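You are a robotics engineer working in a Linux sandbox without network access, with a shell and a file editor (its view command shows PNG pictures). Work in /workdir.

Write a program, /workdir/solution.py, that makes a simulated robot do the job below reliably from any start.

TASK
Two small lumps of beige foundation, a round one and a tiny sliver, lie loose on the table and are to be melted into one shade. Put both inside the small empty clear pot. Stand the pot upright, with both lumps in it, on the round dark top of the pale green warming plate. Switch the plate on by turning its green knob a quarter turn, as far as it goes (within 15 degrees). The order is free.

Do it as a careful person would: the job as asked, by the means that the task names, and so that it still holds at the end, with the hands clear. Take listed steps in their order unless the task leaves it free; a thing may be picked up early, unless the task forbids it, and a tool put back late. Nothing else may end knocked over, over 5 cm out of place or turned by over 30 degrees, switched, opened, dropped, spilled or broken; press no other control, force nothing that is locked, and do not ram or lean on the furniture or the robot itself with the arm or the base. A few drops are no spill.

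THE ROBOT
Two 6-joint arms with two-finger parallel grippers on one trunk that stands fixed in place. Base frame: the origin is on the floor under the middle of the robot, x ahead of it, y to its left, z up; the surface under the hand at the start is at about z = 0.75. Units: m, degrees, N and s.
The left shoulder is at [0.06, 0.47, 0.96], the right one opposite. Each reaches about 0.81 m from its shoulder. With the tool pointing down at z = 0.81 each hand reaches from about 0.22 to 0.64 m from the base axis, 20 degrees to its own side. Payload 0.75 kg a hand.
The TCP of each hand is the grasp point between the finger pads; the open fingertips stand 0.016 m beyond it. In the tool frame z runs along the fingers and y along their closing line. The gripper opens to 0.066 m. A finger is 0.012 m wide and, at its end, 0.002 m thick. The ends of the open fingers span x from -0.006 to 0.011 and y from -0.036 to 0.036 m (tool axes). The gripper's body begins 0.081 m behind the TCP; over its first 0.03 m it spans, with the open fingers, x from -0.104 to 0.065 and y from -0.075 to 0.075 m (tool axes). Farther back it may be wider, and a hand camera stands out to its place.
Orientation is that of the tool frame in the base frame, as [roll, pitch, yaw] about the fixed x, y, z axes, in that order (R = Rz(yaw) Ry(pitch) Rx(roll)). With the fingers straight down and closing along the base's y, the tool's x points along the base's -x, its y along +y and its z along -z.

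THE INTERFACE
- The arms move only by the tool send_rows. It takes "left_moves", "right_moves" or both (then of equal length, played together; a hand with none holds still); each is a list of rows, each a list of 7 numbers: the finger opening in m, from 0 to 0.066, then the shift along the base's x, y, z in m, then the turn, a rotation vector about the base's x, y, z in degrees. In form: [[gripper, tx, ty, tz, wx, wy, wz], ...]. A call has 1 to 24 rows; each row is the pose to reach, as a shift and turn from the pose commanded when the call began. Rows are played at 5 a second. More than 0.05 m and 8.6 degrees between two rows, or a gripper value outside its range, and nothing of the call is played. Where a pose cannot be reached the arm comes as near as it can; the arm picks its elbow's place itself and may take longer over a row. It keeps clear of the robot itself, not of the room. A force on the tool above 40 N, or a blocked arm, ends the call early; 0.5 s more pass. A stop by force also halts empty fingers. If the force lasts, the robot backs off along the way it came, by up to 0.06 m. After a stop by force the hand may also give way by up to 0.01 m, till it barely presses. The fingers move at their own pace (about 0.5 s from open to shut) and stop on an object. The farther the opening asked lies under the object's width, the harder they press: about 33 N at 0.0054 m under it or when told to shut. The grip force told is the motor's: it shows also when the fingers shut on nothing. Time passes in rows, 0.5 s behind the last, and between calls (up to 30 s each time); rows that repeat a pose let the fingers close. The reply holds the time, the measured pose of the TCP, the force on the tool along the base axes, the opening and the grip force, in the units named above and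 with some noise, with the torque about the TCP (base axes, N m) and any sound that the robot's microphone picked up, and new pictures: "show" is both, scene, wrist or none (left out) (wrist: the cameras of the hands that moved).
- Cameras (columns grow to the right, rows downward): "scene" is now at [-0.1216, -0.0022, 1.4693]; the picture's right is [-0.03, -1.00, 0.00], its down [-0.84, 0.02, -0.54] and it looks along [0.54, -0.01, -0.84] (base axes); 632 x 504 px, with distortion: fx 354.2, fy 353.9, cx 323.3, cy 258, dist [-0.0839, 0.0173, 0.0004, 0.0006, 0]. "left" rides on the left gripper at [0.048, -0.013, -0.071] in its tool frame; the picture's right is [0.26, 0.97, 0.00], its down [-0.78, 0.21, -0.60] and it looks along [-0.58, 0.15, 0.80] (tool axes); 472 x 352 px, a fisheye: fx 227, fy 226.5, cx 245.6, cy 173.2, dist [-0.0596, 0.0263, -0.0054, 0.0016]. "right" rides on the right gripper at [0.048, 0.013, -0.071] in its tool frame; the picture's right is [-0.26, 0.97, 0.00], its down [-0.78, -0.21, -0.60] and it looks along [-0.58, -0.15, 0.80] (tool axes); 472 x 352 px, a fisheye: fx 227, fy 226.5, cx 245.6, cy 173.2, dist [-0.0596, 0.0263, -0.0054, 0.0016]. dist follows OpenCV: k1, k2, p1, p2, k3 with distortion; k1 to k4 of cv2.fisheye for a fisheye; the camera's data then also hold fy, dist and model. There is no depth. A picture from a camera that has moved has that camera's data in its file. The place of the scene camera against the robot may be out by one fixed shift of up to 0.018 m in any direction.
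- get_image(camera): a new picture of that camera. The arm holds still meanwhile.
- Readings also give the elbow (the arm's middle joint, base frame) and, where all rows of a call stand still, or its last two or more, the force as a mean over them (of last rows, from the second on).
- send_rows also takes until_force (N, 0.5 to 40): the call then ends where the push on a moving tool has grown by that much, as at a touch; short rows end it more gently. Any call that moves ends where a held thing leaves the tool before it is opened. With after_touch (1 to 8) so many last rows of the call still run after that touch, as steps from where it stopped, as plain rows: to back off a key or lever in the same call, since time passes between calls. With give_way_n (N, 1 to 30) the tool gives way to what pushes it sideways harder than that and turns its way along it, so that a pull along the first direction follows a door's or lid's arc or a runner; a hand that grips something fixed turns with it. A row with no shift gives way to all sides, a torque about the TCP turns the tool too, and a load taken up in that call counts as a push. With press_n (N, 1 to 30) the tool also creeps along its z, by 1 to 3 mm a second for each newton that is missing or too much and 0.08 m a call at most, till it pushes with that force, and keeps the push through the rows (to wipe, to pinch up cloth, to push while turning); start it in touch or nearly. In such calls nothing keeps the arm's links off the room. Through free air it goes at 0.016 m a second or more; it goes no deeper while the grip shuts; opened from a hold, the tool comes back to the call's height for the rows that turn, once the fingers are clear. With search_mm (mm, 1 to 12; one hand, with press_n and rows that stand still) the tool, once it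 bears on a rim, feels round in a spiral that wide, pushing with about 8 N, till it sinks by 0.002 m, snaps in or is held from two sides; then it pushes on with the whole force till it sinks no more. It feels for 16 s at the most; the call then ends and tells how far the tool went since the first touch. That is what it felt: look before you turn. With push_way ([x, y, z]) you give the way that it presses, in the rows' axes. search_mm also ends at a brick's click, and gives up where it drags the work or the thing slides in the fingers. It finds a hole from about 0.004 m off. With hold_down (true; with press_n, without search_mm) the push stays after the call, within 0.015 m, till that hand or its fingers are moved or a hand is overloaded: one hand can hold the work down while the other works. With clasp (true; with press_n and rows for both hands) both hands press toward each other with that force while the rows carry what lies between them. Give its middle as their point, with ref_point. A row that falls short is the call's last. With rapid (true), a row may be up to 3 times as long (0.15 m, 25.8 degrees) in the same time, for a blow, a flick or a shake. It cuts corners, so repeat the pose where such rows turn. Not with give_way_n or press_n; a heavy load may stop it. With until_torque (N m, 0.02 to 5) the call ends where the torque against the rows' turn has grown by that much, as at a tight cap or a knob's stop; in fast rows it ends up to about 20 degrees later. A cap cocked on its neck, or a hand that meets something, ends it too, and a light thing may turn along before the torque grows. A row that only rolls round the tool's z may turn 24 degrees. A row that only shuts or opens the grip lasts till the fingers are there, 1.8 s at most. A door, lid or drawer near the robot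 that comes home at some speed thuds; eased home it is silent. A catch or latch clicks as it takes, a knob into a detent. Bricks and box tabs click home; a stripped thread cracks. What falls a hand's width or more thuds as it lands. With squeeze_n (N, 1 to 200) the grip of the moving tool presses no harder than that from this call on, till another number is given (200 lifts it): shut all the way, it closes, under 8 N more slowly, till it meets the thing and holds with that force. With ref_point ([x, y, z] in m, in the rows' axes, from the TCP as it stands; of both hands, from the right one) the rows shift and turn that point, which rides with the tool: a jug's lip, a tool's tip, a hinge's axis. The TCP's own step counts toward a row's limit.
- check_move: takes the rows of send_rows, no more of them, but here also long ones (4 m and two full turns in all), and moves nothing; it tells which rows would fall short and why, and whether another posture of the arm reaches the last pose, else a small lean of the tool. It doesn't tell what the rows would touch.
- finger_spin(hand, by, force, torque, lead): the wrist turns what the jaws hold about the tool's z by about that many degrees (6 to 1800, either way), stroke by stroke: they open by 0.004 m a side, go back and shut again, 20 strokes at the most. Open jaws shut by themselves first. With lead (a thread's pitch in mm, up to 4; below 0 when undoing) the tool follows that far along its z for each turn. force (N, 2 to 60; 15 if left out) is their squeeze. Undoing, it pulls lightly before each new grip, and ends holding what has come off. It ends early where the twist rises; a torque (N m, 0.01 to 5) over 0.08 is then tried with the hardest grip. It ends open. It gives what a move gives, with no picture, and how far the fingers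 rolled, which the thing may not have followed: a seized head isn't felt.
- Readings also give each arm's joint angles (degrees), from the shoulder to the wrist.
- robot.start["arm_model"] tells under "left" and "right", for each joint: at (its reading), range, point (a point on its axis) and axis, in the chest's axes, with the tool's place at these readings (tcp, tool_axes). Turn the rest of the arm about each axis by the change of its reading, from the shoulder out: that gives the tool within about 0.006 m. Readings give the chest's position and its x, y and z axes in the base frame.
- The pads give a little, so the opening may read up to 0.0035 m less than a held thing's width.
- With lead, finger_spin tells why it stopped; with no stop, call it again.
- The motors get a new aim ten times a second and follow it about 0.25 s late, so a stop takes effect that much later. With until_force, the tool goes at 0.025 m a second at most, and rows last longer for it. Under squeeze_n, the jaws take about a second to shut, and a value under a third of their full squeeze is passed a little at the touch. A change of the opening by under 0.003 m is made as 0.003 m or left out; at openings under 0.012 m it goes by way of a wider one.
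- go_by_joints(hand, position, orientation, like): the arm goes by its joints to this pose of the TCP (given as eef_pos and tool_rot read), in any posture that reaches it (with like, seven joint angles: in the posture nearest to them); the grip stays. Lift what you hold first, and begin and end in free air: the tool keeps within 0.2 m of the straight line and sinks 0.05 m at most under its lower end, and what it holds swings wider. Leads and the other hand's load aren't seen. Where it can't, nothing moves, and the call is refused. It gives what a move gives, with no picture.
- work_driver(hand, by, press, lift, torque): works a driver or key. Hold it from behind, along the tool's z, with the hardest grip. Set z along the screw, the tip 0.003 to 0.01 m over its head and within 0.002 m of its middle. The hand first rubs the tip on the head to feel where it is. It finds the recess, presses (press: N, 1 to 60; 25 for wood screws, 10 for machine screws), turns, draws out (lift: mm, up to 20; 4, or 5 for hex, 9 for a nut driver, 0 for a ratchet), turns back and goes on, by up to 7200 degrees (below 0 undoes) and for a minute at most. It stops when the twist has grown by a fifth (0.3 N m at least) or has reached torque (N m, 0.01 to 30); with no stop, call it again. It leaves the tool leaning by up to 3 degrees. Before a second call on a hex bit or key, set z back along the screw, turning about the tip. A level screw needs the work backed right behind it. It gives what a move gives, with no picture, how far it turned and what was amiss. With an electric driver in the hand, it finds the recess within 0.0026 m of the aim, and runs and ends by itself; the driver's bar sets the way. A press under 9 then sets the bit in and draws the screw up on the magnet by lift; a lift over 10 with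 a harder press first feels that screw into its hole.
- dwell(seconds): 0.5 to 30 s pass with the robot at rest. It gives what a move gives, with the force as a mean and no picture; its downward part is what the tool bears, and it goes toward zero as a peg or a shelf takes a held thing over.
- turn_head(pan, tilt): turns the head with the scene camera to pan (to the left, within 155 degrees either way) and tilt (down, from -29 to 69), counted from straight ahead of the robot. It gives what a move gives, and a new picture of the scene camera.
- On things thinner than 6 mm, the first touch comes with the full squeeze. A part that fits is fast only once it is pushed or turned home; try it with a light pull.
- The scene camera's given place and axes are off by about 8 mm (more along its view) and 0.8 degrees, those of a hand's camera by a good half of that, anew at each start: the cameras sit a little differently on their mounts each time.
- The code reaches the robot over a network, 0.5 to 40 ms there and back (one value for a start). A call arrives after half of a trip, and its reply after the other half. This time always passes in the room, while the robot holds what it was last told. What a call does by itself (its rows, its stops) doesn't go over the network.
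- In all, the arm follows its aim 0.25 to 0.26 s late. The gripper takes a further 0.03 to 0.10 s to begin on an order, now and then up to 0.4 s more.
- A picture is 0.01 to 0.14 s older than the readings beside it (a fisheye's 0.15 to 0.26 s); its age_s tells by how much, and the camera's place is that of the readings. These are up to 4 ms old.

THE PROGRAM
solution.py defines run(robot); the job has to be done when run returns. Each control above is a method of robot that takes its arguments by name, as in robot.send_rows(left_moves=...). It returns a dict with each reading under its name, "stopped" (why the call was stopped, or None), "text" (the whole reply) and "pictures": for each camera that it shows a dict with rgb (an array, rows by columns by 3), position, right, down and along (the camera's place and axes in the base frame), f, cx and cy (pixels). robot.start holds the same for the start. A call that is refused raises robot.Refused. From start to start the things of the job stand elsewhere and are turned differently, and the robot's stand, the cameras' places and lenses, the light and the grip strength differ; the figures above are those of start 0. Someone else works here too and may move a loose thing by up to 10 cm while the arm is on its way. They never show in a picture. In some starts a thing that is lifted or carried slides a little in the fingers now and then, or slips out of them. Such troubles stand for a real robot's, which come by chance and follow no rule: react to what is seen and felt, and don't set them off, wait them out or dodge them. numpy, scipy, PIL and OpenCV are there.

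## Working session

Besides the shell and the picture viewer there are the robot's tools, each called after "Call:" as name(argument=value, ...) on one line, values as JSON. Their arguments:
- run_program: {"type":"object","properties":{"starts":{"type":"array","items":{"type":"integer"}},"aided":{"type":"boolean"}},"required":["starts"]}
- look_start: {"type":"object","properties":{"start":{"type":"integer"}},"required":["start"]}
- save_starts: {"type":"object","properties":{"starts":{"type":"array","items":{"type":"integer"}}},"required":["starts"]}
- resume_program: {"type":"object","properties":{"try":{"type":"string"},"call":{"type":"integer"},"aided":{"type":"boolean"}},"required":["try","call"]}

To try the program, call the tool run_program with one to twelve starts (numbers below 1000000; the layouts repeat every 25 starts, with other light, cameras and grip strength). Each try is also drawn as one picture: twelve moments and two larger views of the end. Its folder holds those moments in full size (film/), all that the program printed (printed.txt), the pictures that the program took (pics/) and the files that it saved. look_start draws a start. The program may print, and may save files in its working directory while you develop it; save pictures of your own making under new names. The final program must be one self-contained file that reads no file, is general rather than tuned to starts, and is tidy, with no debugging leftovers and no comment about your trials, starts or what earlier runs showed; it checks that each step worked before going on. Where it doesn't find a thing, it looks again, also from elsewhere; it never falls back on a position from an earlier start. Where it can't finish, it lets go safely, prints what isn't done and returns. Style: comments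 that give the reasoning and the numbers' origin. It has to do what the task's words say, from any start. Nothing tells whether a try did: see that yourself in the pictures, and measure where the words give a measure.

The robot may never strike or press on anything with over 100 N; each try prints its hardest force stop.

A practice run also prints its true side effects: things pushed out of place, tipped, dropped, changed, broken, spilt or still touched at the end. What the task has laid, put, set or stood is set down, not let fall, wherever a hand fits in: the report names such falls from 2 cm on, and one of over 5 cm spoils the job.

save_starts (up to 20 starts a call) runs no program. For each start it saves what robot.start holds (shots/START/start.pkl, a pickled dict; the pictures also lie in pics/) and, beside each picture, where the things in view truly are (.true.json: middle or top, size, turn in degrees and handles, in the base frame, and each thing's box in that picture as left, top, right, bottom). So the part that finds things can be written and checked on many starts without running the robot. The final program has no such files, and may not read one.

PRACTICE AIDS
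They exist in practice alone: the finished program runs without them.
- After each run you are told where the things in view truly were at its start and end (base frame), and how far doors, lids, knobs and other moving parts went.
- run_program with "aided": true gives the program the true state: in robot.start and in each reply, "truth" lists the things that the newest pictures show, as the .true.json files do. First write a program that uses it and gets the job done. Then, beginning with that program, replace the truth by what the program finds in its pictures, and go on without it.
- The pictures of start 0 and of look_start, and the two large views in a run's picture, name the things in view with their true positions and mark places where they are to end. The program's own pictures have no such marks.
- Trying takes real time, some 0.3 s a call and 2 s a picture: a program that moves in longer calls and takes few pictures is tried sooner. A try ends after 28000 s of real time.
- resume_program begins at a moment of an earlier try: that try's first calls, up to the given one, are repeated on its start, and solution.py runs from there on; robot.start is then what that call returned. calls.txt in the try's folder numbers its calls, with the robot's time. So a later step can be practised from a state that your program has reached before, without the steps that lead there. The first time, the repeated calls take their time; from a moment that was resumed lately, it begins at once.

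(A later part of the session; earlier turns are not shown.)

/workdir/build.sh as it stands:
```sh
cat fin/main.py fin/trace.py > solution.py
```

Call:
run_program(starts=[200,201,202,203,204,205,206,207,208,209,210,211])

```text
start 200: the program ran to its end; ended at 442 s after 286 calls; force stops 0; side effects: none; picture: runs/047_start200/film.png
truly, at the start (base frame, m): almond foundation piece middle [0.269, 0.1, 0.753]; sample pot middle [0.365, 0.198, 0.758], turned -40.0 degrees; sand foundation piece middle [0.289, 0.02, 0.756]; warming plate top [0.769, 0.229, 0.774], turned -108.0 degrees; warming plate knob middle [0.698, 0.218, 0.779], turned to 0.0 degrees (shut 0.0, open 90.0); green cosmetic spatula middle [0.489, -0.067, 0.756], turned 6.0 degrees; metal tamper middle [0.525, 0.12, 0.775], turned -90.0 degrees; foundation brush middle [0.435, 0.203, 0.757], turned 88.0 degrees; small lip brush middle [0.465, 0.191, 0.754], turned 93.0 degrees; palette lid middle [0.64, -0.1, 0.762], turned to -0.0 degrees (shut 0.0, open 175.0); black makeup palette middle [0.64, -0.1, 0.756], turned -89.0 degrees; sand cream pan middle [0.662, -0.073, 0.756], turned -90.0 degrees; sand foundation stick middle [0.613, -0.227, 0.784], turned 90.0 degrees; white work board middle [0.57, -0.245, 0.751], turned -88.0 degrees; cocoa cream pan middle [0.691, -0.071, 0.756], turned -90.0 degrees; amber cream pan middle [0.692, -0.1, 0.756], turned -90.0 degrees
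truly, at the end (base frame, m): sample pot middle [0.758, 0.222, 0.783], turned -16.0 degrees; sand foundation piece middle [0.755, 0.221, 0.785]; warming plate top [0.762, 0.222, 0.774], turned -108.0 degrees; warming plate knob middle [0.691, 0.21, 0.779], turned to 89.5 degrees (shut 0.0, open 90.0); foundation brush middle [0.435, 0.203, 0.757], turned 88.0 degrees; cocoa foundation stick middle [0.63, -0.456, 0.784], turned 90.0 degrees; chestnut foundation stick middle [0.627, -0.415, 0.784], turned 90.0 degrees; small lip brush middle [0.465, 0.191, 0.754], turned 93.0 degrees; amber foundation stick middle [0.623, -0.379, 0.784], turned 90.0 degrees
truly, parts that move: warming plate knob turns from 0 (shut) to 90 (open) degrees: 0 at the start, 0 to 90 on the way, 89.5 at the end; palette lid turns from 0 (shut) to 175 (open) degrees: -0 at the start, -0 to -0 on the way, -0 at the end; sand foundation slides from 0 (shut) to 15 (open) mm: -0 at the start, -0 to -0 on the way, -0 at the end; sand stick twist base turns from 0 (shut) to 900 (open) degrees: -0 at the start, -0 to -0 on the way, -0 at the end; top organiser drawer slides from 0 (shut) to 90 (open) mm: 0 at the start, 0 to 0 on the way, 0 at the end; middle organiser drawer slides from 0 (shut) to 90 (open) mm: 0 at the start, 0 to 0 on the way, 0 at the end; bottom organiser drawer slides from 0 (shut) to 90 (open) mm: 0 at the start, 0 to 0 on the way, 0 at the end
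Setback: did not come up with the fingers: sliver

start 201: the program ran to its end; ended at 385 s after 269 calls; force stops 2, the hardest at 41 N; side effects: none; picture: runs/047_start201/film.png
truly, at the start (base frame, m): almond foundation piece middle [0.269, 0.1, 0.753]; sample pot middle [0.255, 0.152, 0.758], turned -94.0 degrees; sand foundation piece middle [0.289, 0.02, 0.756]; warming plate top [0.657, 0.249, 0.774], turned -58.0 degrees; warming plate knob middle [0.619, 0.188, 0.779], turned to 0.0 degrees (shut 0.0, open 90.0); green cosmetic spatula middle [0.489, -0.067, 0.756], turned 6.0 degrees; metal tamper middle [0.525, 0.12, 0.775], turned -90.0 degrees; foundation brush middle [0.435, 0.203, 0.757], turned 88.0 degrees; small lip brush middle [0.465, 0.191, 0.754], turned 93.0 degrees; palette lid middle [0.64, -0.1, 0.762], turned to -0.0 degrees (shut 0.0, open 175.0); black makeup palette middle [0.64, -0.1, 0.756], turned -89.0 degrees; sand cream pan middle [0.662, -0.073, 0.756], turned -90.0 degrees; sand foundation stick middle [0.613, -0.227, 0.784], turned 90.0 degrees; white work board middle [0.57, -0.245, 0.751], turned -88.0 degrees; warming plate middle [0.646, 0.242, 0.762], turned -58.0 degrees; cocoa cream pan middle [0.691, -0.071, 0.756], turned -90.0 degrees
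truly, at the end (base frame, m): sample pot middle [0.657, 0.239, 0.783], turned -57.0 degrees; sand foundation piece middle [0.658, 0.239, 0.784]; warming plate top [0.657, 0.24, 0.774], turned -59.0 degrees; warming plate knob middle [0.618, 0.18, 0.779], turned to 90.0 degrees (shut 0.0, open 90.0); green cosmetic spatula middle [0.489, -0.067, 0.756], turned 6.0 degrees; metal tamper middle [0.525, 0.12, 0.775], turned -90.0 degrees; palette lid middle [0.64, -0.1, 0.762], turned to -0.0 degrees (shut 0.0, open 175.0); small lip brush middle [0.465, 0.191, 0.754], turned 93.0 degrees; foundation brush middle [0.435, 0.203, 0.757], turned 88.0 degrees; black makeup palette middle [0.64, -0.1, 0.756], turned -89.0 degrees; sand foundation stick middle [0.613, -0.227, 0.784], turned 90.0 degrees; sand cream pan middle [0.662, -0.073, 0.756], turned -90.0 degrees; white work board middle [0.57, -0.245, 0.751], turned -88.0 degrees; sand stick twist base middle [0.613, -0.227, 0.753], turned to -0.0 degrees (shut 0.0, open 900.0); cocoa cream pan middle [0.691, -0.071, 0.756], turned -90.0 degrees; almond foundation stick middle [0.616, -0.27, 0.784], turned 90.0 degrees
truly, parts that move: warming plate knob turns from 0 (shut) to 90 (open) degrees: 0 at the start, 0 to 90 on the way, 90 at the end; palette lid turns from 0 (shut) to 175 (open) degrees: -0 at the start, -0 to -0 on the way, -0 at the end; sand stick twist base turns from 0 (shut) to 900 (open) degrees: -0 at the start, -0 to -0 on the way, -0 at the end; sand foundation slides from 0 (shut) to 15 (open) mm: -0 at the start, -0 to -0 on the way, -0 at the end; almond foundation slides from 0 (shut) to 15 (open) mm: -0 at the start, -0 to -0 on the way, -0 at the end; top organiser drawer slides from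 0 (shut) to 90 (open) mm: 0 at the start, 0 to 0 on the way, 0 at the end; middle organiser drawer slides from 0 (shut) to 90 (open) mm: 0 at the start, 0 to 0 on the way, 0 at the end; bottom organiser drawer slides from 0 (shut) to 90 (open) mm: 0 at the start, 0 to 0 on the way, 0 at the end
Setback: a move ended early: stopped in row 15 (left hand): the force on the tool passed its limit at 40 N (the readings are from after the stop) (hand on the other arm); the commanded pose is now the measured one

start 202: the program ran to its end; ended at 464 s after 304 calls; force stops 0; side effects: none; picture: runs/047_start202/film.png
truly, at the start (base frame, m): almond foundation piece middle [0.269, 0.05, 0.753]; sample pot middle [0.318, 0.127, 0.758], turned 134.0 degrees; sand foundation piece middle [0.288, -0.03, 0.756]; warming plate top [0.769, 0.179, 0.774], turned -170.0 degrees; warming plate knob middle [0.726, 0.236, 0.779], turned to 0.0 degrees (shut 0.0, open 90.0); green cosmetic spatula middle [0.489, -0.117, 0.756], turned 6.0 degrees; foundation brush middle [0.435, 0.153, 0.757], turned 88.0 degrees; metal tamper middle [0.525, 0.07, 0.775], turned -90.0 degrees; small lip brush middle [0.466, 0.14, 0.754], turned 93.0 degrees
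truly, at the end (base frame, m): sample pot middle [0.749, 0.187, 0.783], turned 174.0 degrees; sand foundation piece middle [0.745, 0.188, 0.783]; warming plate top [0.751, 0.188, 0.774], turned -173.0 degrees; warming plate knob middle [0.711, 0.248, 0.779], turned to 90.0 degrees (shut 0.0, open 90.0); amber foundation stick middle [0.622, -0.429, 0.784], turned 90.0 degrees; chestnut foundation stick middle [0.626, -0.465, 0.784], turned 90.0 degrees; toffee foundation stick middle [0.617, -0.394, 0.784], turned 90.0 degrees; cocoa foundation stick middle [0.63, -0.506, 0.784], turned 90.0 degrees; almond foundation middle [0.616, -0.32, 0.797], slid to -0.0 (shut 0.0, open 0.015); honey foundation stick middle [0.62, -0.36, 0.784], turned 90.0 degrees
truly, parts that move: warming plate knob turns from 0 (shut) to 90 (open) degrees: 0 at the start, 0 to 90 on the way, 90 at the end; toffee foundation slides from 0 (shut) to 15 (open) mm: -0 at the start, -0 to -0 on the way, -0 at the end; honey foundation slides from 0 (shut) to 15 (open) mm: -0 at the start, -0 to -0 on the way, -0 at the end; almond foundation slides from 0 (shut) to 15 (open) mm: -0 at the start, -0 to -0 on the way, -0 at the end; palette lid turns from 0 (shut) to 175 (open) degrees: -0 at the start, -0 to -0 on the way, -0 at the end; sand foundation slides from 0 (shut) to 15 (open) mm: -0 at the start, -0 to -0 on the way, -0 at the end; sand stick twist base turns from 0 (shut) to 900 (open) degrees: -0 at the start, -0 to -0 on the way, -0 at the end; amber foundation slides from 0 (shut) to 15 (open) mm: -0 at the start, -0 to -0 on the way, -0 at the end
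Setback: a move ended early: stopped in row 3 (left hand): the held thing left the tool; the commanded pose is now the measured one

start 203: the program ran to its end; ended at 481 s after 319 calls; force stops 4, the hardest at 40 N; side effects: none; picture: runs/047_start203/film.png
truly, at the start (base frame, m): almond foundation piece middle [0.319, 0.1, 0.753]; sample pot middle [0.263, 0.076, 0.758], turned -145.0 degrees; sand foundation piece middle [0.339, 0.02, 0.756]; warming plate top [0.819, 0.229, 0.774], turned -179.0 degrees; warming plate knob middle [0.785, 0.292, 0.779], turned to 0.0 degrees (shut 0.0, open 90.0); foundation brush middle [0.485, 0.203, 0.757], turned 88.0 degrees; small lip brush middle [0.516, 0.19, 0.754], turned 93.0 degrees; metal tamper middle [0.575, 0.12, 0.775], turned -90.0 degrees; green cosmetic spatula middle [0.539, -0.067, 0.756], turned 6.0 degrees
truly, at the end (base frame, m): sample pot middle [0.768, 0.252, 0.783], turned -98.0 degrees; sand foundation piece middle [0.769, 0.255, 0.784]; warming plate top [0.782, 0.247, 0.774], turned -174.0 degrees; warming plate knob middle [0.743, 0.307, 0.779], turned to 90.0 degrees (shut 0.0, open 90.0); foundation brush middle [0.485, 0.203, 0.757], turned 88.0 degrees
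truly, parts that move: warming plate knob turns from 0 (shut) to 90 (open) degrees: 0 at the start, 0 to 90 on the way, 90 at the end; palette lid turns from 0 (shut) to 175 (open) degrees: -0 at the start, -0 to -0 on the way, -0 at the end; sand foundation slides from 0 (shut) to 15 (open) mm: -0 at the start, -0 to -0 on the way, -0 at the end; sand stick twist base turns from 0 (shut) to 900 (open) degrees: -0 at the start, -0 to -0 on the way, -0 at the end; top organiser drawer slides from 0 (shut) to 90 (open) mm: 0 at the start, 0 to 0 on the way, 0 at the end; middle organiser drawer slides from 0 (shut) to 90 (open) mm: 0 at the start, 0 to 0 on the way, 0 at the end; bottom organiser drawer slides from 0 (shut) to 90 (open) mm: 0 at the start, 0 to 0 on the way, 0 at the end
Setback: the arm is held back

start 204: the program ran to its end; ended at 317 s after 212 calls; force stops 0; side effects: none; picture: runs/047_start204/film.png
truly, at the start (base frame, m): sample pot middle [0.432, -0.061, 0.758], turned 28.0 degrees; sand foundation piece middle [0.254, -0.154, 0.756]; warming plate top [0.662, -0.199, 0.774], turned -108.0 degrees; warming plate knob middle [0.591, -0.21, 0.779], turned to 0.0 degrees (shut 0.0, open 90.0); metal tamper middle [0.491, -0.251, 0.775], turned -135.0 degrees; green cosmetic spatula middle [0.334, -0.357, 0.756], turned -39.0 degrees; foundation brush middle [0.486, -0.129, 0.757], turned 43.0 degrees; small lip brush middle [0.499, -0.159, 0.754], turned 48.0 degrees; palette lid middle [0.417, -0.488, 0.762], turned to -0.0 degrees (shut 0.0, open 175.0); black makeup palette middle [0.417, -0.488, 0.756], turned -134.0 degrees; sand cream pan middle [0.452, -0.484, 0.756], turned -135.0 degrees; warming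 plate middle [0.649, -0.194, 0.762], turned -108.0 degrees; sand foundation middle [0.308, -0.559, 0.797], slid to -0.0 (shut 0.0, open 0.015); cocoa cream pan middle [0.473, -0.503, 0.756], turned -135.0 degrees
truly, at the end (base frame, m): sample pot middle [0.656, -0.201, 0.783], turned -2.0 degrees; sand foundation piece middle [0.655, -0.196, 0.785]; warming plate top [0.66, -0.199, 0.774], turned -109.0 degrees; warming plate knob middle [0.589, -0.209, 0.779], turned to 90.0 degrees (shut 0.0, open 90.0); sand foundation middle [0.308, -0.559, 0.797], slid to -0.0 (shut 0.0, open 0.015); almond foundation middle [0.28, -0.591, 0.797], slid to -0.0 (shut 0.0, open 0.015); sand foundation stick middle [0.308, -0.559, 0.784], turned 45.0 degrees; honey foundation middle [0.255, -0.622, 0.797], slid to -0.0 (shut 0.0, open 0.015); almond foundation stick middle [0.28, -0.591, 0.784], turned 45.0 degrees; sand stick cap middle [0.351, -0.6, 0.781], turned 45.0 degrees; white work board middle [0.266, -0.54, 0.751], turned -133.0 degrees; honey foundation stick middle [0.255, -0.622, 0.784], turned 45.0 degrees; toffee foundation middle [0.229, -0.644, 0.797], slid to -0.0 (shut 0.0, open 0.015); almond stick cap middle [0.321, -0.632, 0.781], turned 45.0 degrees; palette lid middle [0.417, -0.488, 0.762], turned to -0.0 degrees (shut 0.0, open 175.0); green cosmetic spatula middle [0.334, -0.357, 0.756], turned -39.0 degrees
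truly, parts that move: warming plate knob turns from 0 (shut) to 90 (open) degrees: 0 at the start, 0 to 90 on the way, 90 at the end; palette lid turns from 0 (shut) to 175 (open) degrees: -0 at the start, -0 to -0 on the way, -0 at the end; sand foundation slides from 0 (shut) to 15 (open) mm: -0 at the start, -0 to -0 on the way, -0 at the end; almond foundation slides from 0 (shut) to 15 (open) mm: -0 at the start, -0 to -0 on the way, -0 at the end; honey foundation slides from 0 (shut) to 15 (open) mm: -0 at the start, -0 to -0 on the way, -0 at the end; toffee foundation slides from 0 (shut) to 15 (open) mm: -0 at the start, -0 to -0 on the way, -0 at the end; sand stick twist base turns from 0 (shut) to 900 (open) degrees: -0 at the start, -0 to -0 on the way, -0 at the end; top organiser drawer slides from 0 (shut) to 90 (open) mm: 0 at the start, 0 to 0 on the way, 0 at the end

start 205: the program ran to its end; ended at 526 s after 348 calls; force stops 0; side effects: none; picture: runs/047_start205/film.png
truly, at the start (base frame, m): sample pot middle [0.286, -0.013, 0.758], turned -78.0 degrees; sand foundation piece middle [0.289, 0.02, 0.756]; warming plate top [0.768, 0.229, 0.774], turned -87.0 degrees; warming plate knob middle [0.706, 0.194, 0.779], turned to 0.0 degrees (shut 0.0, open 90.0); foundation brush middle [0.435, 0.203, 0.757], turned 88.0 degrees; small lip brush middle [0.465, 0.191, 0.754], turned 93.0 degrees; metal tamper middle [0.525, 0.12, 0.775], turned -90.0 degrees; green cosmetic spatula middle [0.489, -0.067, 0.756], turned 6.0 degrees; brush cup middle [0.75, 0.38, 0.795], turned -90.0 degrees; warming plate middle [0.755, 0.228, 0.762], turned -87.0 degrees; warming plate cord middle [0.84, 0.286, 0.757];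 sand foundation middle [0.613, -0.227, 0.797], slid to -0.0 (shut 0.0, open 0.015); warming plate plug middle [0.887, 0.29, 0.818], turned -90.0 degrees
truly, at the end (base frame, m): sample pot middle [0.751, 0.222, 0.783], turned -35.0 degrees; sand foundation piece middle [0.752, 0.219, 0.787]; warming plate top [0.757, 0.22, 0.774], turned -91.0 degrees; warming plate knob middle [0.693, 0.189, 0.779], turned to 89.9 degrees (shut 0.0, open 90.0); foundation brush middle [0.435, 0.203, 0.757], turned 88.0 degrees; cocoa foundation stick middle [0.63, -0.456, 0.784], turned 90.0 degrees; chestnut foundation stick middle [0.627, -0.415, 0.784], turned 90.0 degrees; amber foundation stick middle [0.623, -0.379, 0.784], turned 90.0 degrees; small lip brush middle [0.465, 0.191, 0.754], turned 93.0 degrees
truly, parts that move: warming plate knob turns from 0 (shut) to 90 (open) degrees: 0 at the start, 0 to 90 on the way, 89.9 at the end; sand foundation slides from 0 (shut) to 15 (open) mm: -0 at the start, -0 to -0 on the way, -0 at the end; palette lid turns from 0 (shut) to 175 (open) degrees: -0 at the start, -0 to -0 on the way, -0 at the end; sand stick twist base turns from 0 (shut) to 900 (open) degrees: -0 at the start, -0 to -0 on the way, -0 at the end; top organiser drawer slides from 0 (shut) to 90 (open) mm: 0 at the start, 0 to 0 on the way, 0 at the end; middle organiser drawer slides from 0 (shut) to 90 (open) mm: 0 at the start, 0 to 0 on the way, 0 at the end; bottom organiser drawer slides from 0 (shut) to 90 (open) mm: 0 at the start, 0 to 0 on the way, 0 at the end

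start 206: the program ran to its end; ended at 376 s after 252 calls; force stops 0; side effects: none; picture: runs/047_start206/film.png
truly, at the start (base frame, m): sample pot middle [0.362, -0.021, 0.758], turned 158.0 degrees; sand foundation piece middle [0.289, 0.02, 0.756]; warming plate top [0.67, 0.16, 0.774], turned -58.0 degrees; warming plate knob middle [0.633, 0.099, 0.779], turned to 0.0 degrees (shut 0.0, open 90.0); foundation brush middle [0.435, 0.203, 0.757], turned 88.0 degrees; small lip brush middle [0.466, 0.19, 0.754], turned 93.0 degrees; metal tamper middle [0.525, 0.12, 0.775], turned -90.0 degrees; green cosmetic spatula middle [0.489, -0.067, 0.756], turned 6.0 degrees; warming plate middle [0.659, 0.153, 0.762], turned -58.0 degrees
truly, at the end (base frame, m): sample pot middle [0.672, 0.151, 0.783], turned -171.0 degrees; sand foundation piece middle [0.672, 0.145, 0.783]; warming plate top [0.676, 0.15, 0.774], turned -68.0 degrees; warming plate knob middle [0.629, 0.096, 0.779], turned to 90.0 degrees (shut 0.0, open 90.0); foundation brush middle [0.435, 0.203, 0.757], turned 88.0 degrees; small lip brush middle [0.466, 0.19, 0.754], turned 93.0 degrees; cocoa foundation stick middle [0.63, -0.456, 0.784], turned 90.0 degrees; chestnut foundation stick middle [0.626, -0.415, 0.784], turned 90.0 degrees; amber foundation stick middle [0.623, -0.379, 0.784], turned 90.0 degrees; toffee foundation stick middle [0.617, -0.344, 0.784], turned 90.0 degrees
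truly, parts that move: warming plate knob turns from 0 (shut) to 90 (open) degrees: 0 at the start, 0 to 90 on the way, 90 at the end; cocoa foundation slides from 0 (shut) to 15 (open) mm: -0 at the start, -0 to -0 on the way, -0 at the end; chestnut foundation slides from 0 (shut) to 15 (open) mm: -0 at the start, -0 to -0 on the way, -0 at the end; palette lid turns from 0 (shut) to 175 (open) degrees: -0 at the start, -0 to -0 on the way, -0 at the end; sand foundation slides from 0 (shut) to 15 (open) mm: -0 at the start, -0 to -0 on the way, -0 at the end; top organiser drawer slides from 0 (shut) to 90 (open) mm: 0 at the start, 0 to 0 on the way, 0 at the end; middle organiser drawer slides from 0 (shut) to 90 (open) mm: 0 at the start, 0 to 0 on the way, 0 at the end; bottom organiser drawer slides from 0 (shut) to 90 (open) mm: 0 at the start, 0 to 0 on the way, 0 at the end

start 207: the program ran to its end; ended at 363 s after 236 calls; force stops 1, the hardest at 40 N; side effects: none; picture: runs/047_start207/film.png
truly, at the start (base frame, m): almond foundation piece middle [0.319, 0.1, 0.753]; sample pot middle [0.417, 0.127, 0.758], turned -101.0 degrees; sand foundation piece middle [0.339, 0.02, 0.756]; warming plate top [0.819, 0.229, 0.774], turned -170.0 degrees; warming plate knob middle [0.776, 0.286, 0.779], turned to 0.0 degrees (shut 0.0, open 90.0); foundation brush middle [0.485, 0.203, 0.757], turned 88.0 degrees; small lip brush middle [0.515, 0.191, 0.754], turned 93.0 degrees; metal tamper middle [0.575, 0.12, 0.775], turned -90.0 degrees; green cosmetic spatula middle [0.539, -0.067, 0.756], turned 6.0 degrees
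truly, at the end (base frame, m): sample pot middle [0.775, 0.248, 0.783], turned -75.0 degrees; sand foundation piece middle [0.774, 0.243, 0.783]; warming plate top [0.783, 0.244, 0.774], turned -166.0 degrees; warming plate knob middle [0.737, 0.299, 0.779], turned to 90.0 degrees (shut 0.0, open 90.0); foundation brush middle [0.485, 0.203, 0.757], turned 88.0 degrees
truly, parts that move: warming plate knob turns from 0 (shut) to 90 (open) degrees: 0 at the start, 0 to 90 on the way, 90 at the end; palette lid turns from 0 (shut) to 175 (open) degrees: -0 at the start, -0 to -0 on the way, -0 at the end; sand stick twist base turns from 0 (shut) to 900 (open) degrees: -0 at the start, -0 to -0 on the way, -0 at the end; sand foundation slides from 0 (shut) to 15 (open) mm: -0 at the start, -0 to -0 on the way, -0 at the end; top organiser drawer slides from 0 (shut) to 90 (open) mm: 0 at the start, 0 to 0 on the way, 0 at the end; middle organiser drawer slides from 0 (shut) to 90 (open) mm: 0 at the start, 0 to 0 on the way, 0 at the end; bottom organiser drawer slides from 0 (shut) to 90 (open) mm: 0 at the start, 0 to 0 on the way, 0 at the end

start 208: the program ran to its end; ended at 602 s after 401 calls; force stops 0; side effects: none; picture: runs/047_start208/film.png
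truly, at the start (base frame, m): sample pot middle [0.277, -0.033, 0.758], turned 175.0 degrees; sand foundation piece middle [0.338, -0.03, 0.756]; warming plate top [0.659, 0.195, 0.774], turned -61.0 degrees; warming plate knob middle [0.618, 0.137, 0.779], turned to 0.0 degrees (shut 0.0, open 90.0); foundation brush middle [0.485, 0.153, 0.757], turned 88.0 degrees; small lip brush middle [0.516, 0.14, 0.754], turned 93.0 degrees; metal tamper middle [0.575, 0.07, 0.775], turned -90.0 degrees; green cosmetic spatula middle [0.539, -0.117, 0.756], turned 6.0 degrees; warming plate middle [0.647, 0.189, 0.762], turned -61.0 degrees
truly, at the end (base frame, m): almond foundation piece middle [0.667, 0.189, 0.781]; sample pot middle [0.657, 0.19, 0.783], turned -148.0 degrees; sand foundation piece middle [0.654, 0.188, 0.785]; warming plate top [0.661, 0.188, 0.774], turned -62.0 degrees; warming plate knob middle [0.619, 0.13, 0.779], turned to 90.0 degrees (shut 0.0, open 90.0)
truly, parts that move: warming plate knob turns from 0 (shut) to 90 (open) degrees: 0 at the start, 0 to 90 on the way, 90 at the end; palette lid turns from 0 (shut) to 175 (open) degrees: -0 at the start, -0 to -0 on the way, -0 at the end; sand foundation slides from 0 (shut) to 15 (open) mm: -0 at the start, -0 to -0 on the way, -0 at the end; top organiser drawer slides from 0 (shut) to 90 (open) mm: 0 at the start, 0 to 0 on the way, 0 at the end; middle organiser drawer slides from 0 (shut) to 90 (open) mm: 0 at the start, 0 to 0 on the way, 0 at the end; bottom organiser drawer slides from 0 (shut) to 90 (open) mm: 0 at the start, 0 to 0 on the way, 0 at the end

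start 209: the program ran to its end; ended at 346 s after 236 calls; force stops 0; side effects: none; picture: runs/047_start209/film.png
truly, at the start (base frame, m): sample pot middle [0.431, 0.026, 0.758], turned 107.0 degrees; sand foundation piece middle [0.289, 0.02, 0.756]; warming plate top [0.769, 0.229, 0.774], turned -173.0 degrees; warming plate knob middle [0.729, 0.288, 0.779], turned to 0.0 degrees (shut 0.0, open 90.0); foundation brush middle [0.435, 0.203, 0.757], turned 88.0 degrees; small lip brush middle [0.466, 0.19, 0.754], turned 93.0 degrees; metal tamper middle [0.525, 0.12, 0.775], turned -90.0 degrees; green cosmetic spatula middle [0.489, -0.067, 0.756], turned 6.0 degrees
truly, at the end (base frame, m): sample pot middle [0.76, 0.232, 0.783], turned 132.0 degrees; sand foundation piece middle [0.764, 0.231, 0.784]; warming plate top [0.764, 0.229, 0.774], turned -174.0 degrees; warming plate knob middle [0.725, 0.289, 0.779], turned to 90.0 degrees (shut 0.0, open 90.0); foundation brush middle [0.435, 0.203, 0.757], turned 88.0 degrees; amber foundation middle [0.623, -0.379, 0.797], slid to -0.0 (shut 0.0, open 0.015); toffee foundation middle [0.617, -0.344, 0.797], slid to -0.0 (shut 0.0, open 0.015); small lip brush middle [0.466, 0.19, 0.754], turned 93.0 degrees; cocoa foundation stick middle [0.63, -0.456, 0.784], turned 90.0 degrees; chestnut foundation stick middle [0.626, -0.415, 0.784], turned 90.0 degrees; amber foundation stick middle [0.623, -0.379, 0.784], turned 90.0 degrees; toffee foundation stick middle [0.617, -0.344, 0.784], turned 90.0 degrees
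truly, parts that move: warming plate knob turns from 0 (shut) to 90 (open) degrees: 0 at the start, 0 to 90 on the way, 90 at the end; cocoa foundation slides from 0 (shut) to 15 (open) mm: -0 at the start, -0 to -0 on the way, -0 at the end; chestnut foundation slides from 0 (shut) to 15 (open) mm: -0 at the start, -0 to -0 on the way, -0 at the end; amber foundation slides from 0 (shut) to 15 (open) mm: -0 at the start, -0 to -0 on the way, -0 at the end; toffee foundation slides from 0 (shut) to 15 (open) mm: -0 at the start, -0 to -0 on the way, -0 at the end; honey foundation slides from 0 (shut) to 15 (open) mm: -0 at the start, -0 to -0 on the way, -0 at the end; palette lid turns from 0 (shut) to 175 (open) degrees: -0 at the start, -0 to -0 on the way, -0 at the end; sand foundation slides from 0 (shut) to 15 (open) mm: -0 at the start, -0 to -0 on the way, -0 at the end

start 210: the program ran to its end; ended at 357 s after 238 calls; force stops 0; side effects: none; picture: runs/047_start210/film.png
truly, at the start (base frame, m): almond foundation piece middle [0.269, 0.05, 0.753]; sample pot middle [0.451, -0.031, 0.758], turned 126.0 degrees; sand foundation piece middle [0.288, -0.03, 0.756]; warming plate top [0.769, 0.179, 0.774], turned -160.0 degrees; warming plate knob middle [0.717, 0.228, 0.779], turned to 0.0 degrees (shut 0.0, open 90.0); foundation brush middle [0.435, 0.153, 0.757], turned 88.0 degrees; small lip brush middle [0.466, 0.14, 0.754], turned 93.0 degrees; metal tamper middle [0.525, 0.07, 0.775], turned -90.0 degrees; green cosmetic spatula middle [0.489, -0.117, 0.756], turned 6.0 degrees; sand foundation middle [0.613, -0.278, 0.797], slid to -0.0 (shut 0.0, open 0.015); palette lid middle [0.64, -0.15, 0.762], turned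 to -0.0 degrees (shut 0.0, open 175.0); black makeup palette middle [0.64, -0.15, 0.756], turned -89.0 degrees; sand foundation stick middle [0.613, -0.278, 0.784], turned 90.0 degrees; white work board middle [0.57, -0.295, 0.751], turned -88.0 degrees; sand cream pan middle [0.662, -0.123, 0.756], turned -90.0 degrees; almond foundation middle [0.616, -0.32, 0.797], slid to -0.0 (shut 0.0, open 0.015)
truly, at the end (base frame, m): sample pot middle [0.746, 0.189, 0.783], turned 155.0 degrees; sand foundation piece middle [0.746, 0.192, 0.784]; warming plate top [0.748, 0.189, 0.774], turned -160.0 degrees; warming plate knob middle [0.695, 0.238, 0.779], turned to 89.7 degrees (shut 0.0, open 90.0); amber foundation middle [0.622, -0.429, 0.797], slid to -0.0 (shut 0.0, open 0.015); toffee foundation middle [0.617, -0.394, 0.797], slid to -0.0 (shut 0.0, open 0.015); chestnut foundation middle [0.626, -0.465, 0.797], slid to -0.0 (shut 0.0, open 0.015); honey foundation middle [0.62, -0.36, 0.797], slid to -0.0 (shut 0.0, open 0.015); amber foundation stick middle [0.622, -0.429, 0.784], turned 90.0 degrees; toffee foundation stick middle [0.617, -0.394, 0.784], turned 90.0 degrees; chestnut foundation stick middle [0.626, -0.465, 0.784], turned 90.0 degrees; cocoa foundation stick middle [0.63, -0.506, 0.784], turned 90.0 degrees; almond foundation middle [0.616, -0.32, 0.797], slid to -0.0 (shut 0.0, open 0.015); honey foundation stick middle [0.62, -0.36, 0.784], turned 90.0 degrees
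truly, parts that move: warming plate knob turns from 0 (shut) to 90 (open) degrees: 0 at the start, 0 to 90 on the way, 89.7 at the end; sand foundation slides from 0 (shut) to 15 (open) mm: -0 at the start, -0 to -0 on the way, -0 at the end; palette lid turns from 0 (shut) to 175 (open) degrees: -0 at the start, -0 to -0 on the way, -0 at the end; almond foundation slides from 0 (shut) to 15 (open) mm: -0 at the start, -0 to -0 on the way, -0 at the end; amber foundation slides from 0 (shut) to 15 (open) mm: -0 at the start, -0 to -0 on the way, -0 at the end; toffee foundation slides from 0 (shut) to 15 (open) mm: -0 at the start, -0 to -0 on the way, -0 at the end; chestnut foundation slides from 0 (shut) to 15 (open) mm: -0 at the start, -0 to -0 on the way, -0 at the end; cocoa foundation slides from 0 (shut) to 15 (open) mm: -0 at the start, -0 to -0 on the way, -0 at the end

start 211: the program ran to its end; ended at 307 s after 209 calls; force stops 0; side effects: none; picture: runs/047_start211/film.png
truly, at the start (base frame, m): almond foundation piece middle [0.269, 0.1, 0.753]; sample pot middle [0.305, 0.172, 0.758], turned -100.0 degrees; sand foundation piece middle [0.289, 0.02, 0.756]; warming plate top [0.681, 0.209, 0.774], turned -123.0 degrees; warming plate knob middle [0.61, 0.216, 0.779], turned to 0.0 degrees (shut 0.0, open 90.0); foundation brush middle [0.435, 0.203, 0.757], turned 88.0 degrees; small lip brush middle [0.466, 0.19, 0.754], turned 93.0 degrees; green cosmetic spatula middle [0.489, -0.067, 0.756], turned 6.0 degrees; metal tamper middle [0.525, 0.12, 0.775], turned -90.0 degrees
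truly, at the end (base frame, m): sample pot middle [0.682, 0.204, 0.783], turned -71.0 degrees; sand foundation piece middle [0.68, 0.201, 0.783]; warming plate top [0.683, 0.205, 0.774], turned -123.0 degrees; warming plate knob middle [0.612, 0.213, 0.779], turned to 90.0 degrees (shut 0.0, open 90.0); foundation brush middle [0.435, 0.203, 0.757], turned 88.0 degrees; chestnut foundation middle [0.626, -0.415, 0.797], slid to -0.0 (shut 0.0, open 0.015); amber foundation middle [0.623, -0.379, 0.797], slid to -0.0 (shut 0.0, open 0.015); toffee foundation middle [0.617, -0.344, 0.797], slid to -0.0 (shut 0.0, open 0.015); small lip brush middle [0.466, 0.19, 0.754], turned 93.0 degrees; chestnut foundation stick middle [0.626, -0.415, 0.784], turned 90.0 degrees; cocoa foundation stick middle [0.63, -0.456, 0.784], turned 90.0 degrees; amber foundation stick middle [0.623, -0.379, 0.784], turned 90.0 degrees; toffee foundation stick middle [0.617, -0.344, 0.784], turned 90.0 degrees
truly, parts that move: warming plate knob turns from 0 (shut) to 90 (open) degrees: 0 at the start, 0 to 90 on the way, 90 at the end; chestnut foundation slides from 0 (shut) to 15 (open) mm: -0 at the start, -0 to -0 on the way, -0 at the end; cocoa foundation slides from 0 (shut) to 15 (open) mm: -0 at the start, -0 to -0 on the way, -0 at the end; amber foundation slides from 0 (shut) to 15 (open) mm: -0 at the start, -0 to -0 on the way, -0 at the end; toffee foundation slides from 0 (shut) to 15 (open) mm: -0 at the start, -0 to -0 on the way, -0 at the end; honey foundation slides from 0 (shut) to 15 (open) mm: -0 at the start, -0 to -0 on the way, -0 at the end; palette lid turns from 0 (shut) to 175 (open) degrees: -0 at the start, -0 to -0 on the way, -0 at the end; sand foundation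 slides from 0 (shut) to 15 (open) mm: -0 at the start, -0 to -0 on the way, -0 at the end
```

```bash
cd /workdir && ls runs/047_start201; head -c 1500 runs/047_start201/calls.txt; echo; grep -n -i "stop" runs/047_start201/calls.txt | cut -c1-400; ls runs/047_start201/pics | head -100 | tr '\n' ' '; cat dev/calls.py | head -40; cat fin/trace.py
```

```text
calls.txt
film
film.png
pics
printed.txt
solution.py
1 1.1 s go_by_joints
2 2.2 s go_by_joints
3 3.4 s turn_head
4 7.4 s send_rows
5 8.1 s go_by_joints
6 9.2 s send_rows
7 10.9 s send_rows
8 12.7 s go_by_joints
9 13.7 s turn_head
10 19.3 s send_rows
11 19.3 s get_image
12 21.1 s send_rows
13 21.1 s get_image
14 22.2 s send_rows
15 25.2 s send_rows
16 25.2 s get_image
17 26.5 s send_rows
18 29.3 s send_rows
19 29.3 s get_image
20 31.9 s send_rows
21 31.9 s get_image
22 35.7 s send_rows
23 35.7 s get_image
24 39.4 s send_rows
25 39.4 s get_image
26 42.0 s send_rows
27 42.0 s get_image
28 46.0 s send_rows
29 46.0 s get_image
30 48.1 s send_rows
31 48.1 s get_image
32 50.2 s go_by_joints
33 51.2 s turn_head
34 53.0 s send_rows
35 57.5 s send_rows
36 57.5 s get_image
37 60.6 s send_rows
38 60.6 s get_image
39 63.1 s send_rows
40 65.2 s send_rows
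41 66.5 s send_rows
42 67.8 s send_rows
43 69.1 s send_rows
44 70.4 s send_rows
45 72.5 s send_rows
46 75.3 s send_rows
47 76.4 s send_rows
48 79.0 s send_rows
49 79.0 s get_image
50 81.9 s send_rows
51 81.9 s get_image
52 84.2 s send_rows
53 86.3 s send_rows
54 87.7 s send_rows
55 89.1 s send_rows
56 90.4 s send_rows
57 91.7 s send_rows
58 93.6 s send_rows
59 96.3 s send_rows
60 97.7 s send_rows
61 100.0 s send_rows
62 100.0 s get_image
63 102.8 s send_rows
64 102.8 s get_image
65 105.0 s send_rows
66 107.2 s send_rows
67 108.5 s send_rows
68 110.4 s send_rows
69 113.2 s send_rows
70 114.5 s send_rows
71 116.8 s send_rows
72 116.8 s get_image
73 119.0 s send_rows
74 119.0 s get_image
75 121
000_left.json 000_left.png 000_right.json 000_right.png 000_scene.json 000_scene.png 003_scene.json 003_scene.png 010_scene.json 010_scene.png 013_left.json 013_left.png 015_left.json 015_left.png 019_left.json 019_left.png 022_left.json 022_left.png 025_left.json 025_left.png 027_left.json 027_left.png 030_left.json 030_left.png 032_left.json 032_left.png 035_left.json 035_left.png 037_left.json 037_left.png 039_scene.json 039_scene.png 043_left.json 043_left.png 045_left.json 045_left.png 059_left.json 059_left.png 062_left.json 062_left.png 076_left.json 076_left.png 078_left.json 078_left.png 088_left.json 088_left.png 090_left.json 090_left.png 104_left.json 104_left.png 109_left.json 109_left.png 111_left.json 111_left.png 117_left.json 117_left.png 128_left.json 128_left.png 132_left.json 132_left.png 135_left.json 135_left.png 140_left.json 140_left.png 145_left.json 145_left.png 158_left.json 158_left.png 161_left.json 161_left.png 164_left.json 164_left.png 166_left.json 166_left.png 170_left.json 170_left.png 174_left.json 174_left.png 180_left.json 180_left.png 189_left.json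 189_left.png 195_left.json 195_left.png 197_left.json 197_left.png 204_left.json 204_left.png 208_left.json 208_left.png 210_left.json 210_left.png 213_left.json 213_left.png 216_left.json 216_left.png 219_left.json 219_left.png 228_left.json 228_left.png import sys,pickle,numpy as np
L=[e for e in pickle.load(open(sys.argv[1]+'/log.pkl','rb')) if e[0]!='tag']
for i in range(int(sys.argv[2]),int(sys.argv[3])+1):
    n,k,o=L[i]
    if n!='send_rows': print(i,n); continue
    h='left' if 'left_moves' in k else 'right'; r=np.array(k[h+'_moves'])
    print(i,len(r),np.round(r[-1,1:4]*1000,1).tolist(),np.round(np.array(o[h+'_eef_pos'])*1000,1).tolist(),o[h+'_contact_force'],np.array(o[h+'_joint angles'])[[0,1,3,4,5,6]].tolist(),o[h+'_finger_gap'],o[h+'_grasp_force'],o['stopped'] or '')


# ---- development wrapper (not part of the final program)
import pickle, traceback, functools
np.set_printoptions(precision=2, suppress=True, linewidth=170)
REC = []
def dbg(*a):
    print('[%d]' % (REC[0].n if REC else 0), *a, file=open('dbg.txt', 'a'))
def mm(x): return np.round(np.array(x, float) * 1000, 1)
class Rec:
    def __init__(s, robot):
        s.r = robot; s.log = [('start', {}, robot.start)]; s.Refused = robot.Refused; s.start = robot.start; s.n = 0; s.T = {}; s.note(robot.start)
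    def note(s, o):
        for t in o.get('truth') or []:
            s.T[t['name'] + (' top' if 'top' in t else '')] = t
    def true(s, n):
        t = [t for k, t in s.T.items() if n in k]
        return np.array(t[0].get('centre', t[0].get('top'))) if t else np.full(3, np.nan)
    def __getattr__(s, n):
        f = getattr(s.r, n)
        def g(**k):
            o = f(**k); s.log.append((n, k, o)); s.n += 1; s.note(o)
            if n == 'send_rows' and (o['stopped'] or 'out of reach' in o['text']): dbg('!!', o['stopped'] or 'out of reach')
            return o
        return g
def after(cls, name, show):
    f = getattr(cls, name)
    def g(s, *a, **k):
        r = f(s, *a, **k)
        dbg(*show(s, r, *a, **k))
        return r
    setattr(cls, name, g)
def before(cls, name, show):
    f = getattr(cls, name)
    def g(s, *a, **k):
        dbg(*show(s, *a, **k))
        return f(s, *a, **k)
    setattr(cls, name, g)
TN = dict(sliver='almond foundation p', round='sand foundation p', pot='sample pot')
after(Job, 'survey', lambda s, r: ('survey', [(k, mm(v[:2]).round().tolist()) for k, v in s.sightings], mm(s.disc), mm(s.knob)))
after(Job, 'spot', lambda s, r, v, n, *a: ('spot', n, None if r is None else mm(r), 'true', mm(s.robot.true(TN[n])), '%.0f' % s.sliver_heading if n == 'sliver' else ''))
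after(Job, 'calibrate', lambda s, r: ('calib', mm(s.arm.camera_shift), s.arm.offsets / DEG, mm(s.arm.lift), mm(s.scene_shift)))
after(Job, 'measure_plate', lambda s, r, *a: ('turned %.0f' % r, s.robot.T.get('warming plate knob', {}).get('now'), mm(s.disc), mm(s.robot.true('plate top'))))
before(Job, 'work_knob', lambda s, *a: ('work_knob', a))
before(Job, 'pick', lambda s, *a: ('pick', a))
after(Job, 'pick', lambda s, r, *a: ('picked', a[0], mm(s.arm.opening())))
after(Job, 'beige_on_fingers', lambda s, r, *a: ('in fingers', s.held, r, 'gap', mm(s.arm.opening()), 'true z', mm(s.robot.true(TN[s.held])[2])))
before(Job, 'clings', lambda s, *a: ('release',))
before(Job, 'shift_pot', lambda s, *a: ('shift pot',))
before(Job, 'set_pot_down', lambda s, p: ('set down', 'at', mm(p)))
after(Arm, 'touch_down', lambda s, r: ('touch', mm(r)))
after(Job, 'look_into_pot', lambda s, r: ('in pot', s.in_pot, mm(s.content), 'true', *[mm(s.robot.true(TN[n]) - s.robot.true('sample pot') + 0.008 * UP) for n in LUMPS]))
_attempt = Job.attempt
def _attempt2(s):
    try: _attempt(s)
    except Exception as e:
        dbg('SETBACK', repr(e), '' if isinstance(e, Setback) else traceback.format_exc()); raise
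Job.attempt = _attempt2
_run = run
def run(robot):
    rb = Rec(robot); REC[:] = [rb]
    try: _run(rb)
    finally: pickle.dump(rb.log, open('log.pkl', 'wb'))
```

View /workdir/runs/047_start201/film.png

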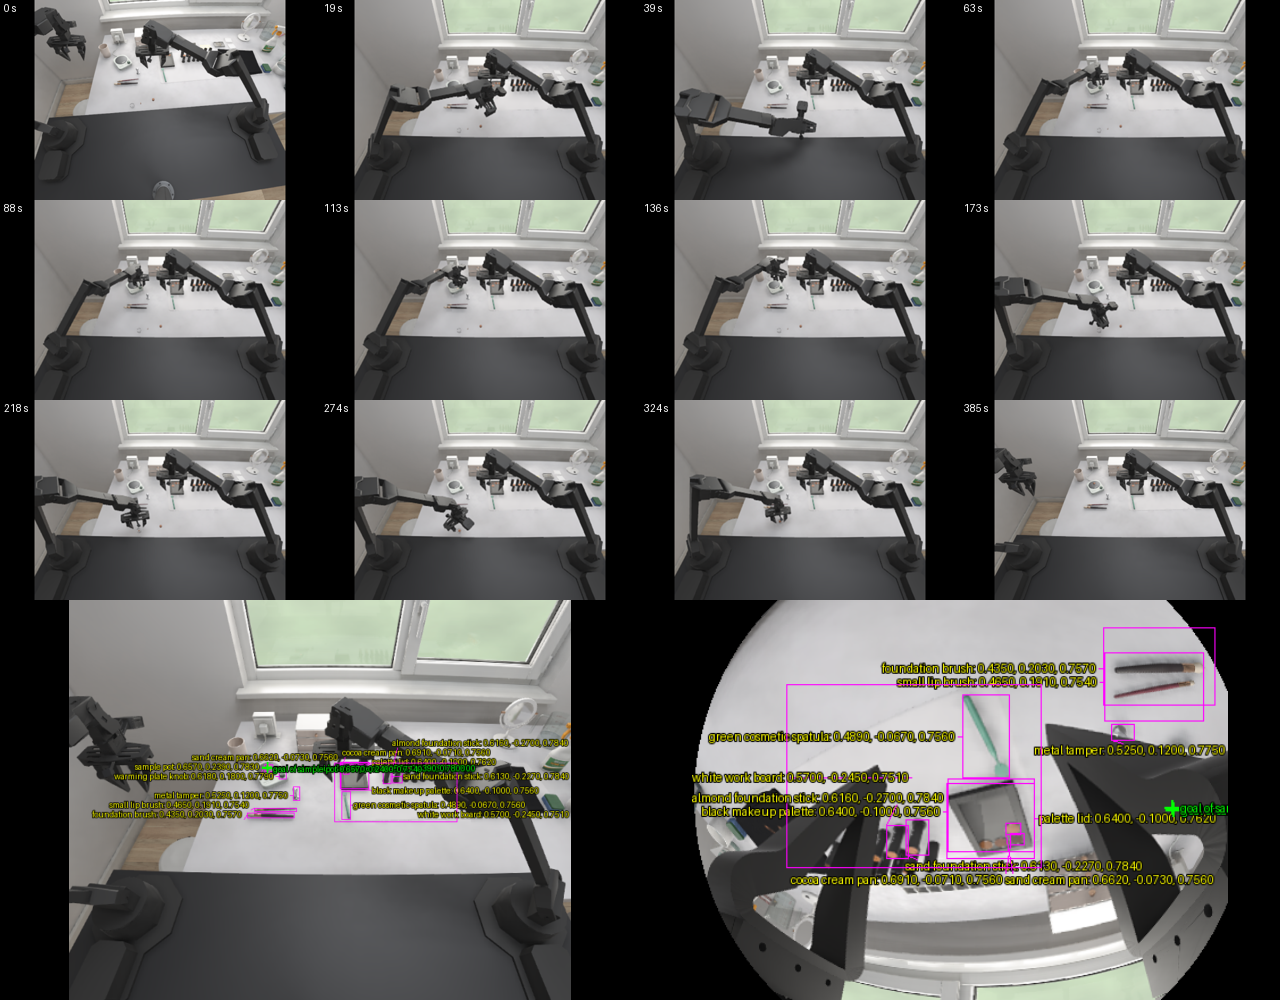

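```bash
cd /workdir && sh build.sh && tail -3 solution.py
```

```text
    rb = Rec(robot); REC[:] = [rb]
    try: _run(rb)
    finally: pickle.dump(rb.log, open('log.pkl', 'wb'))
```

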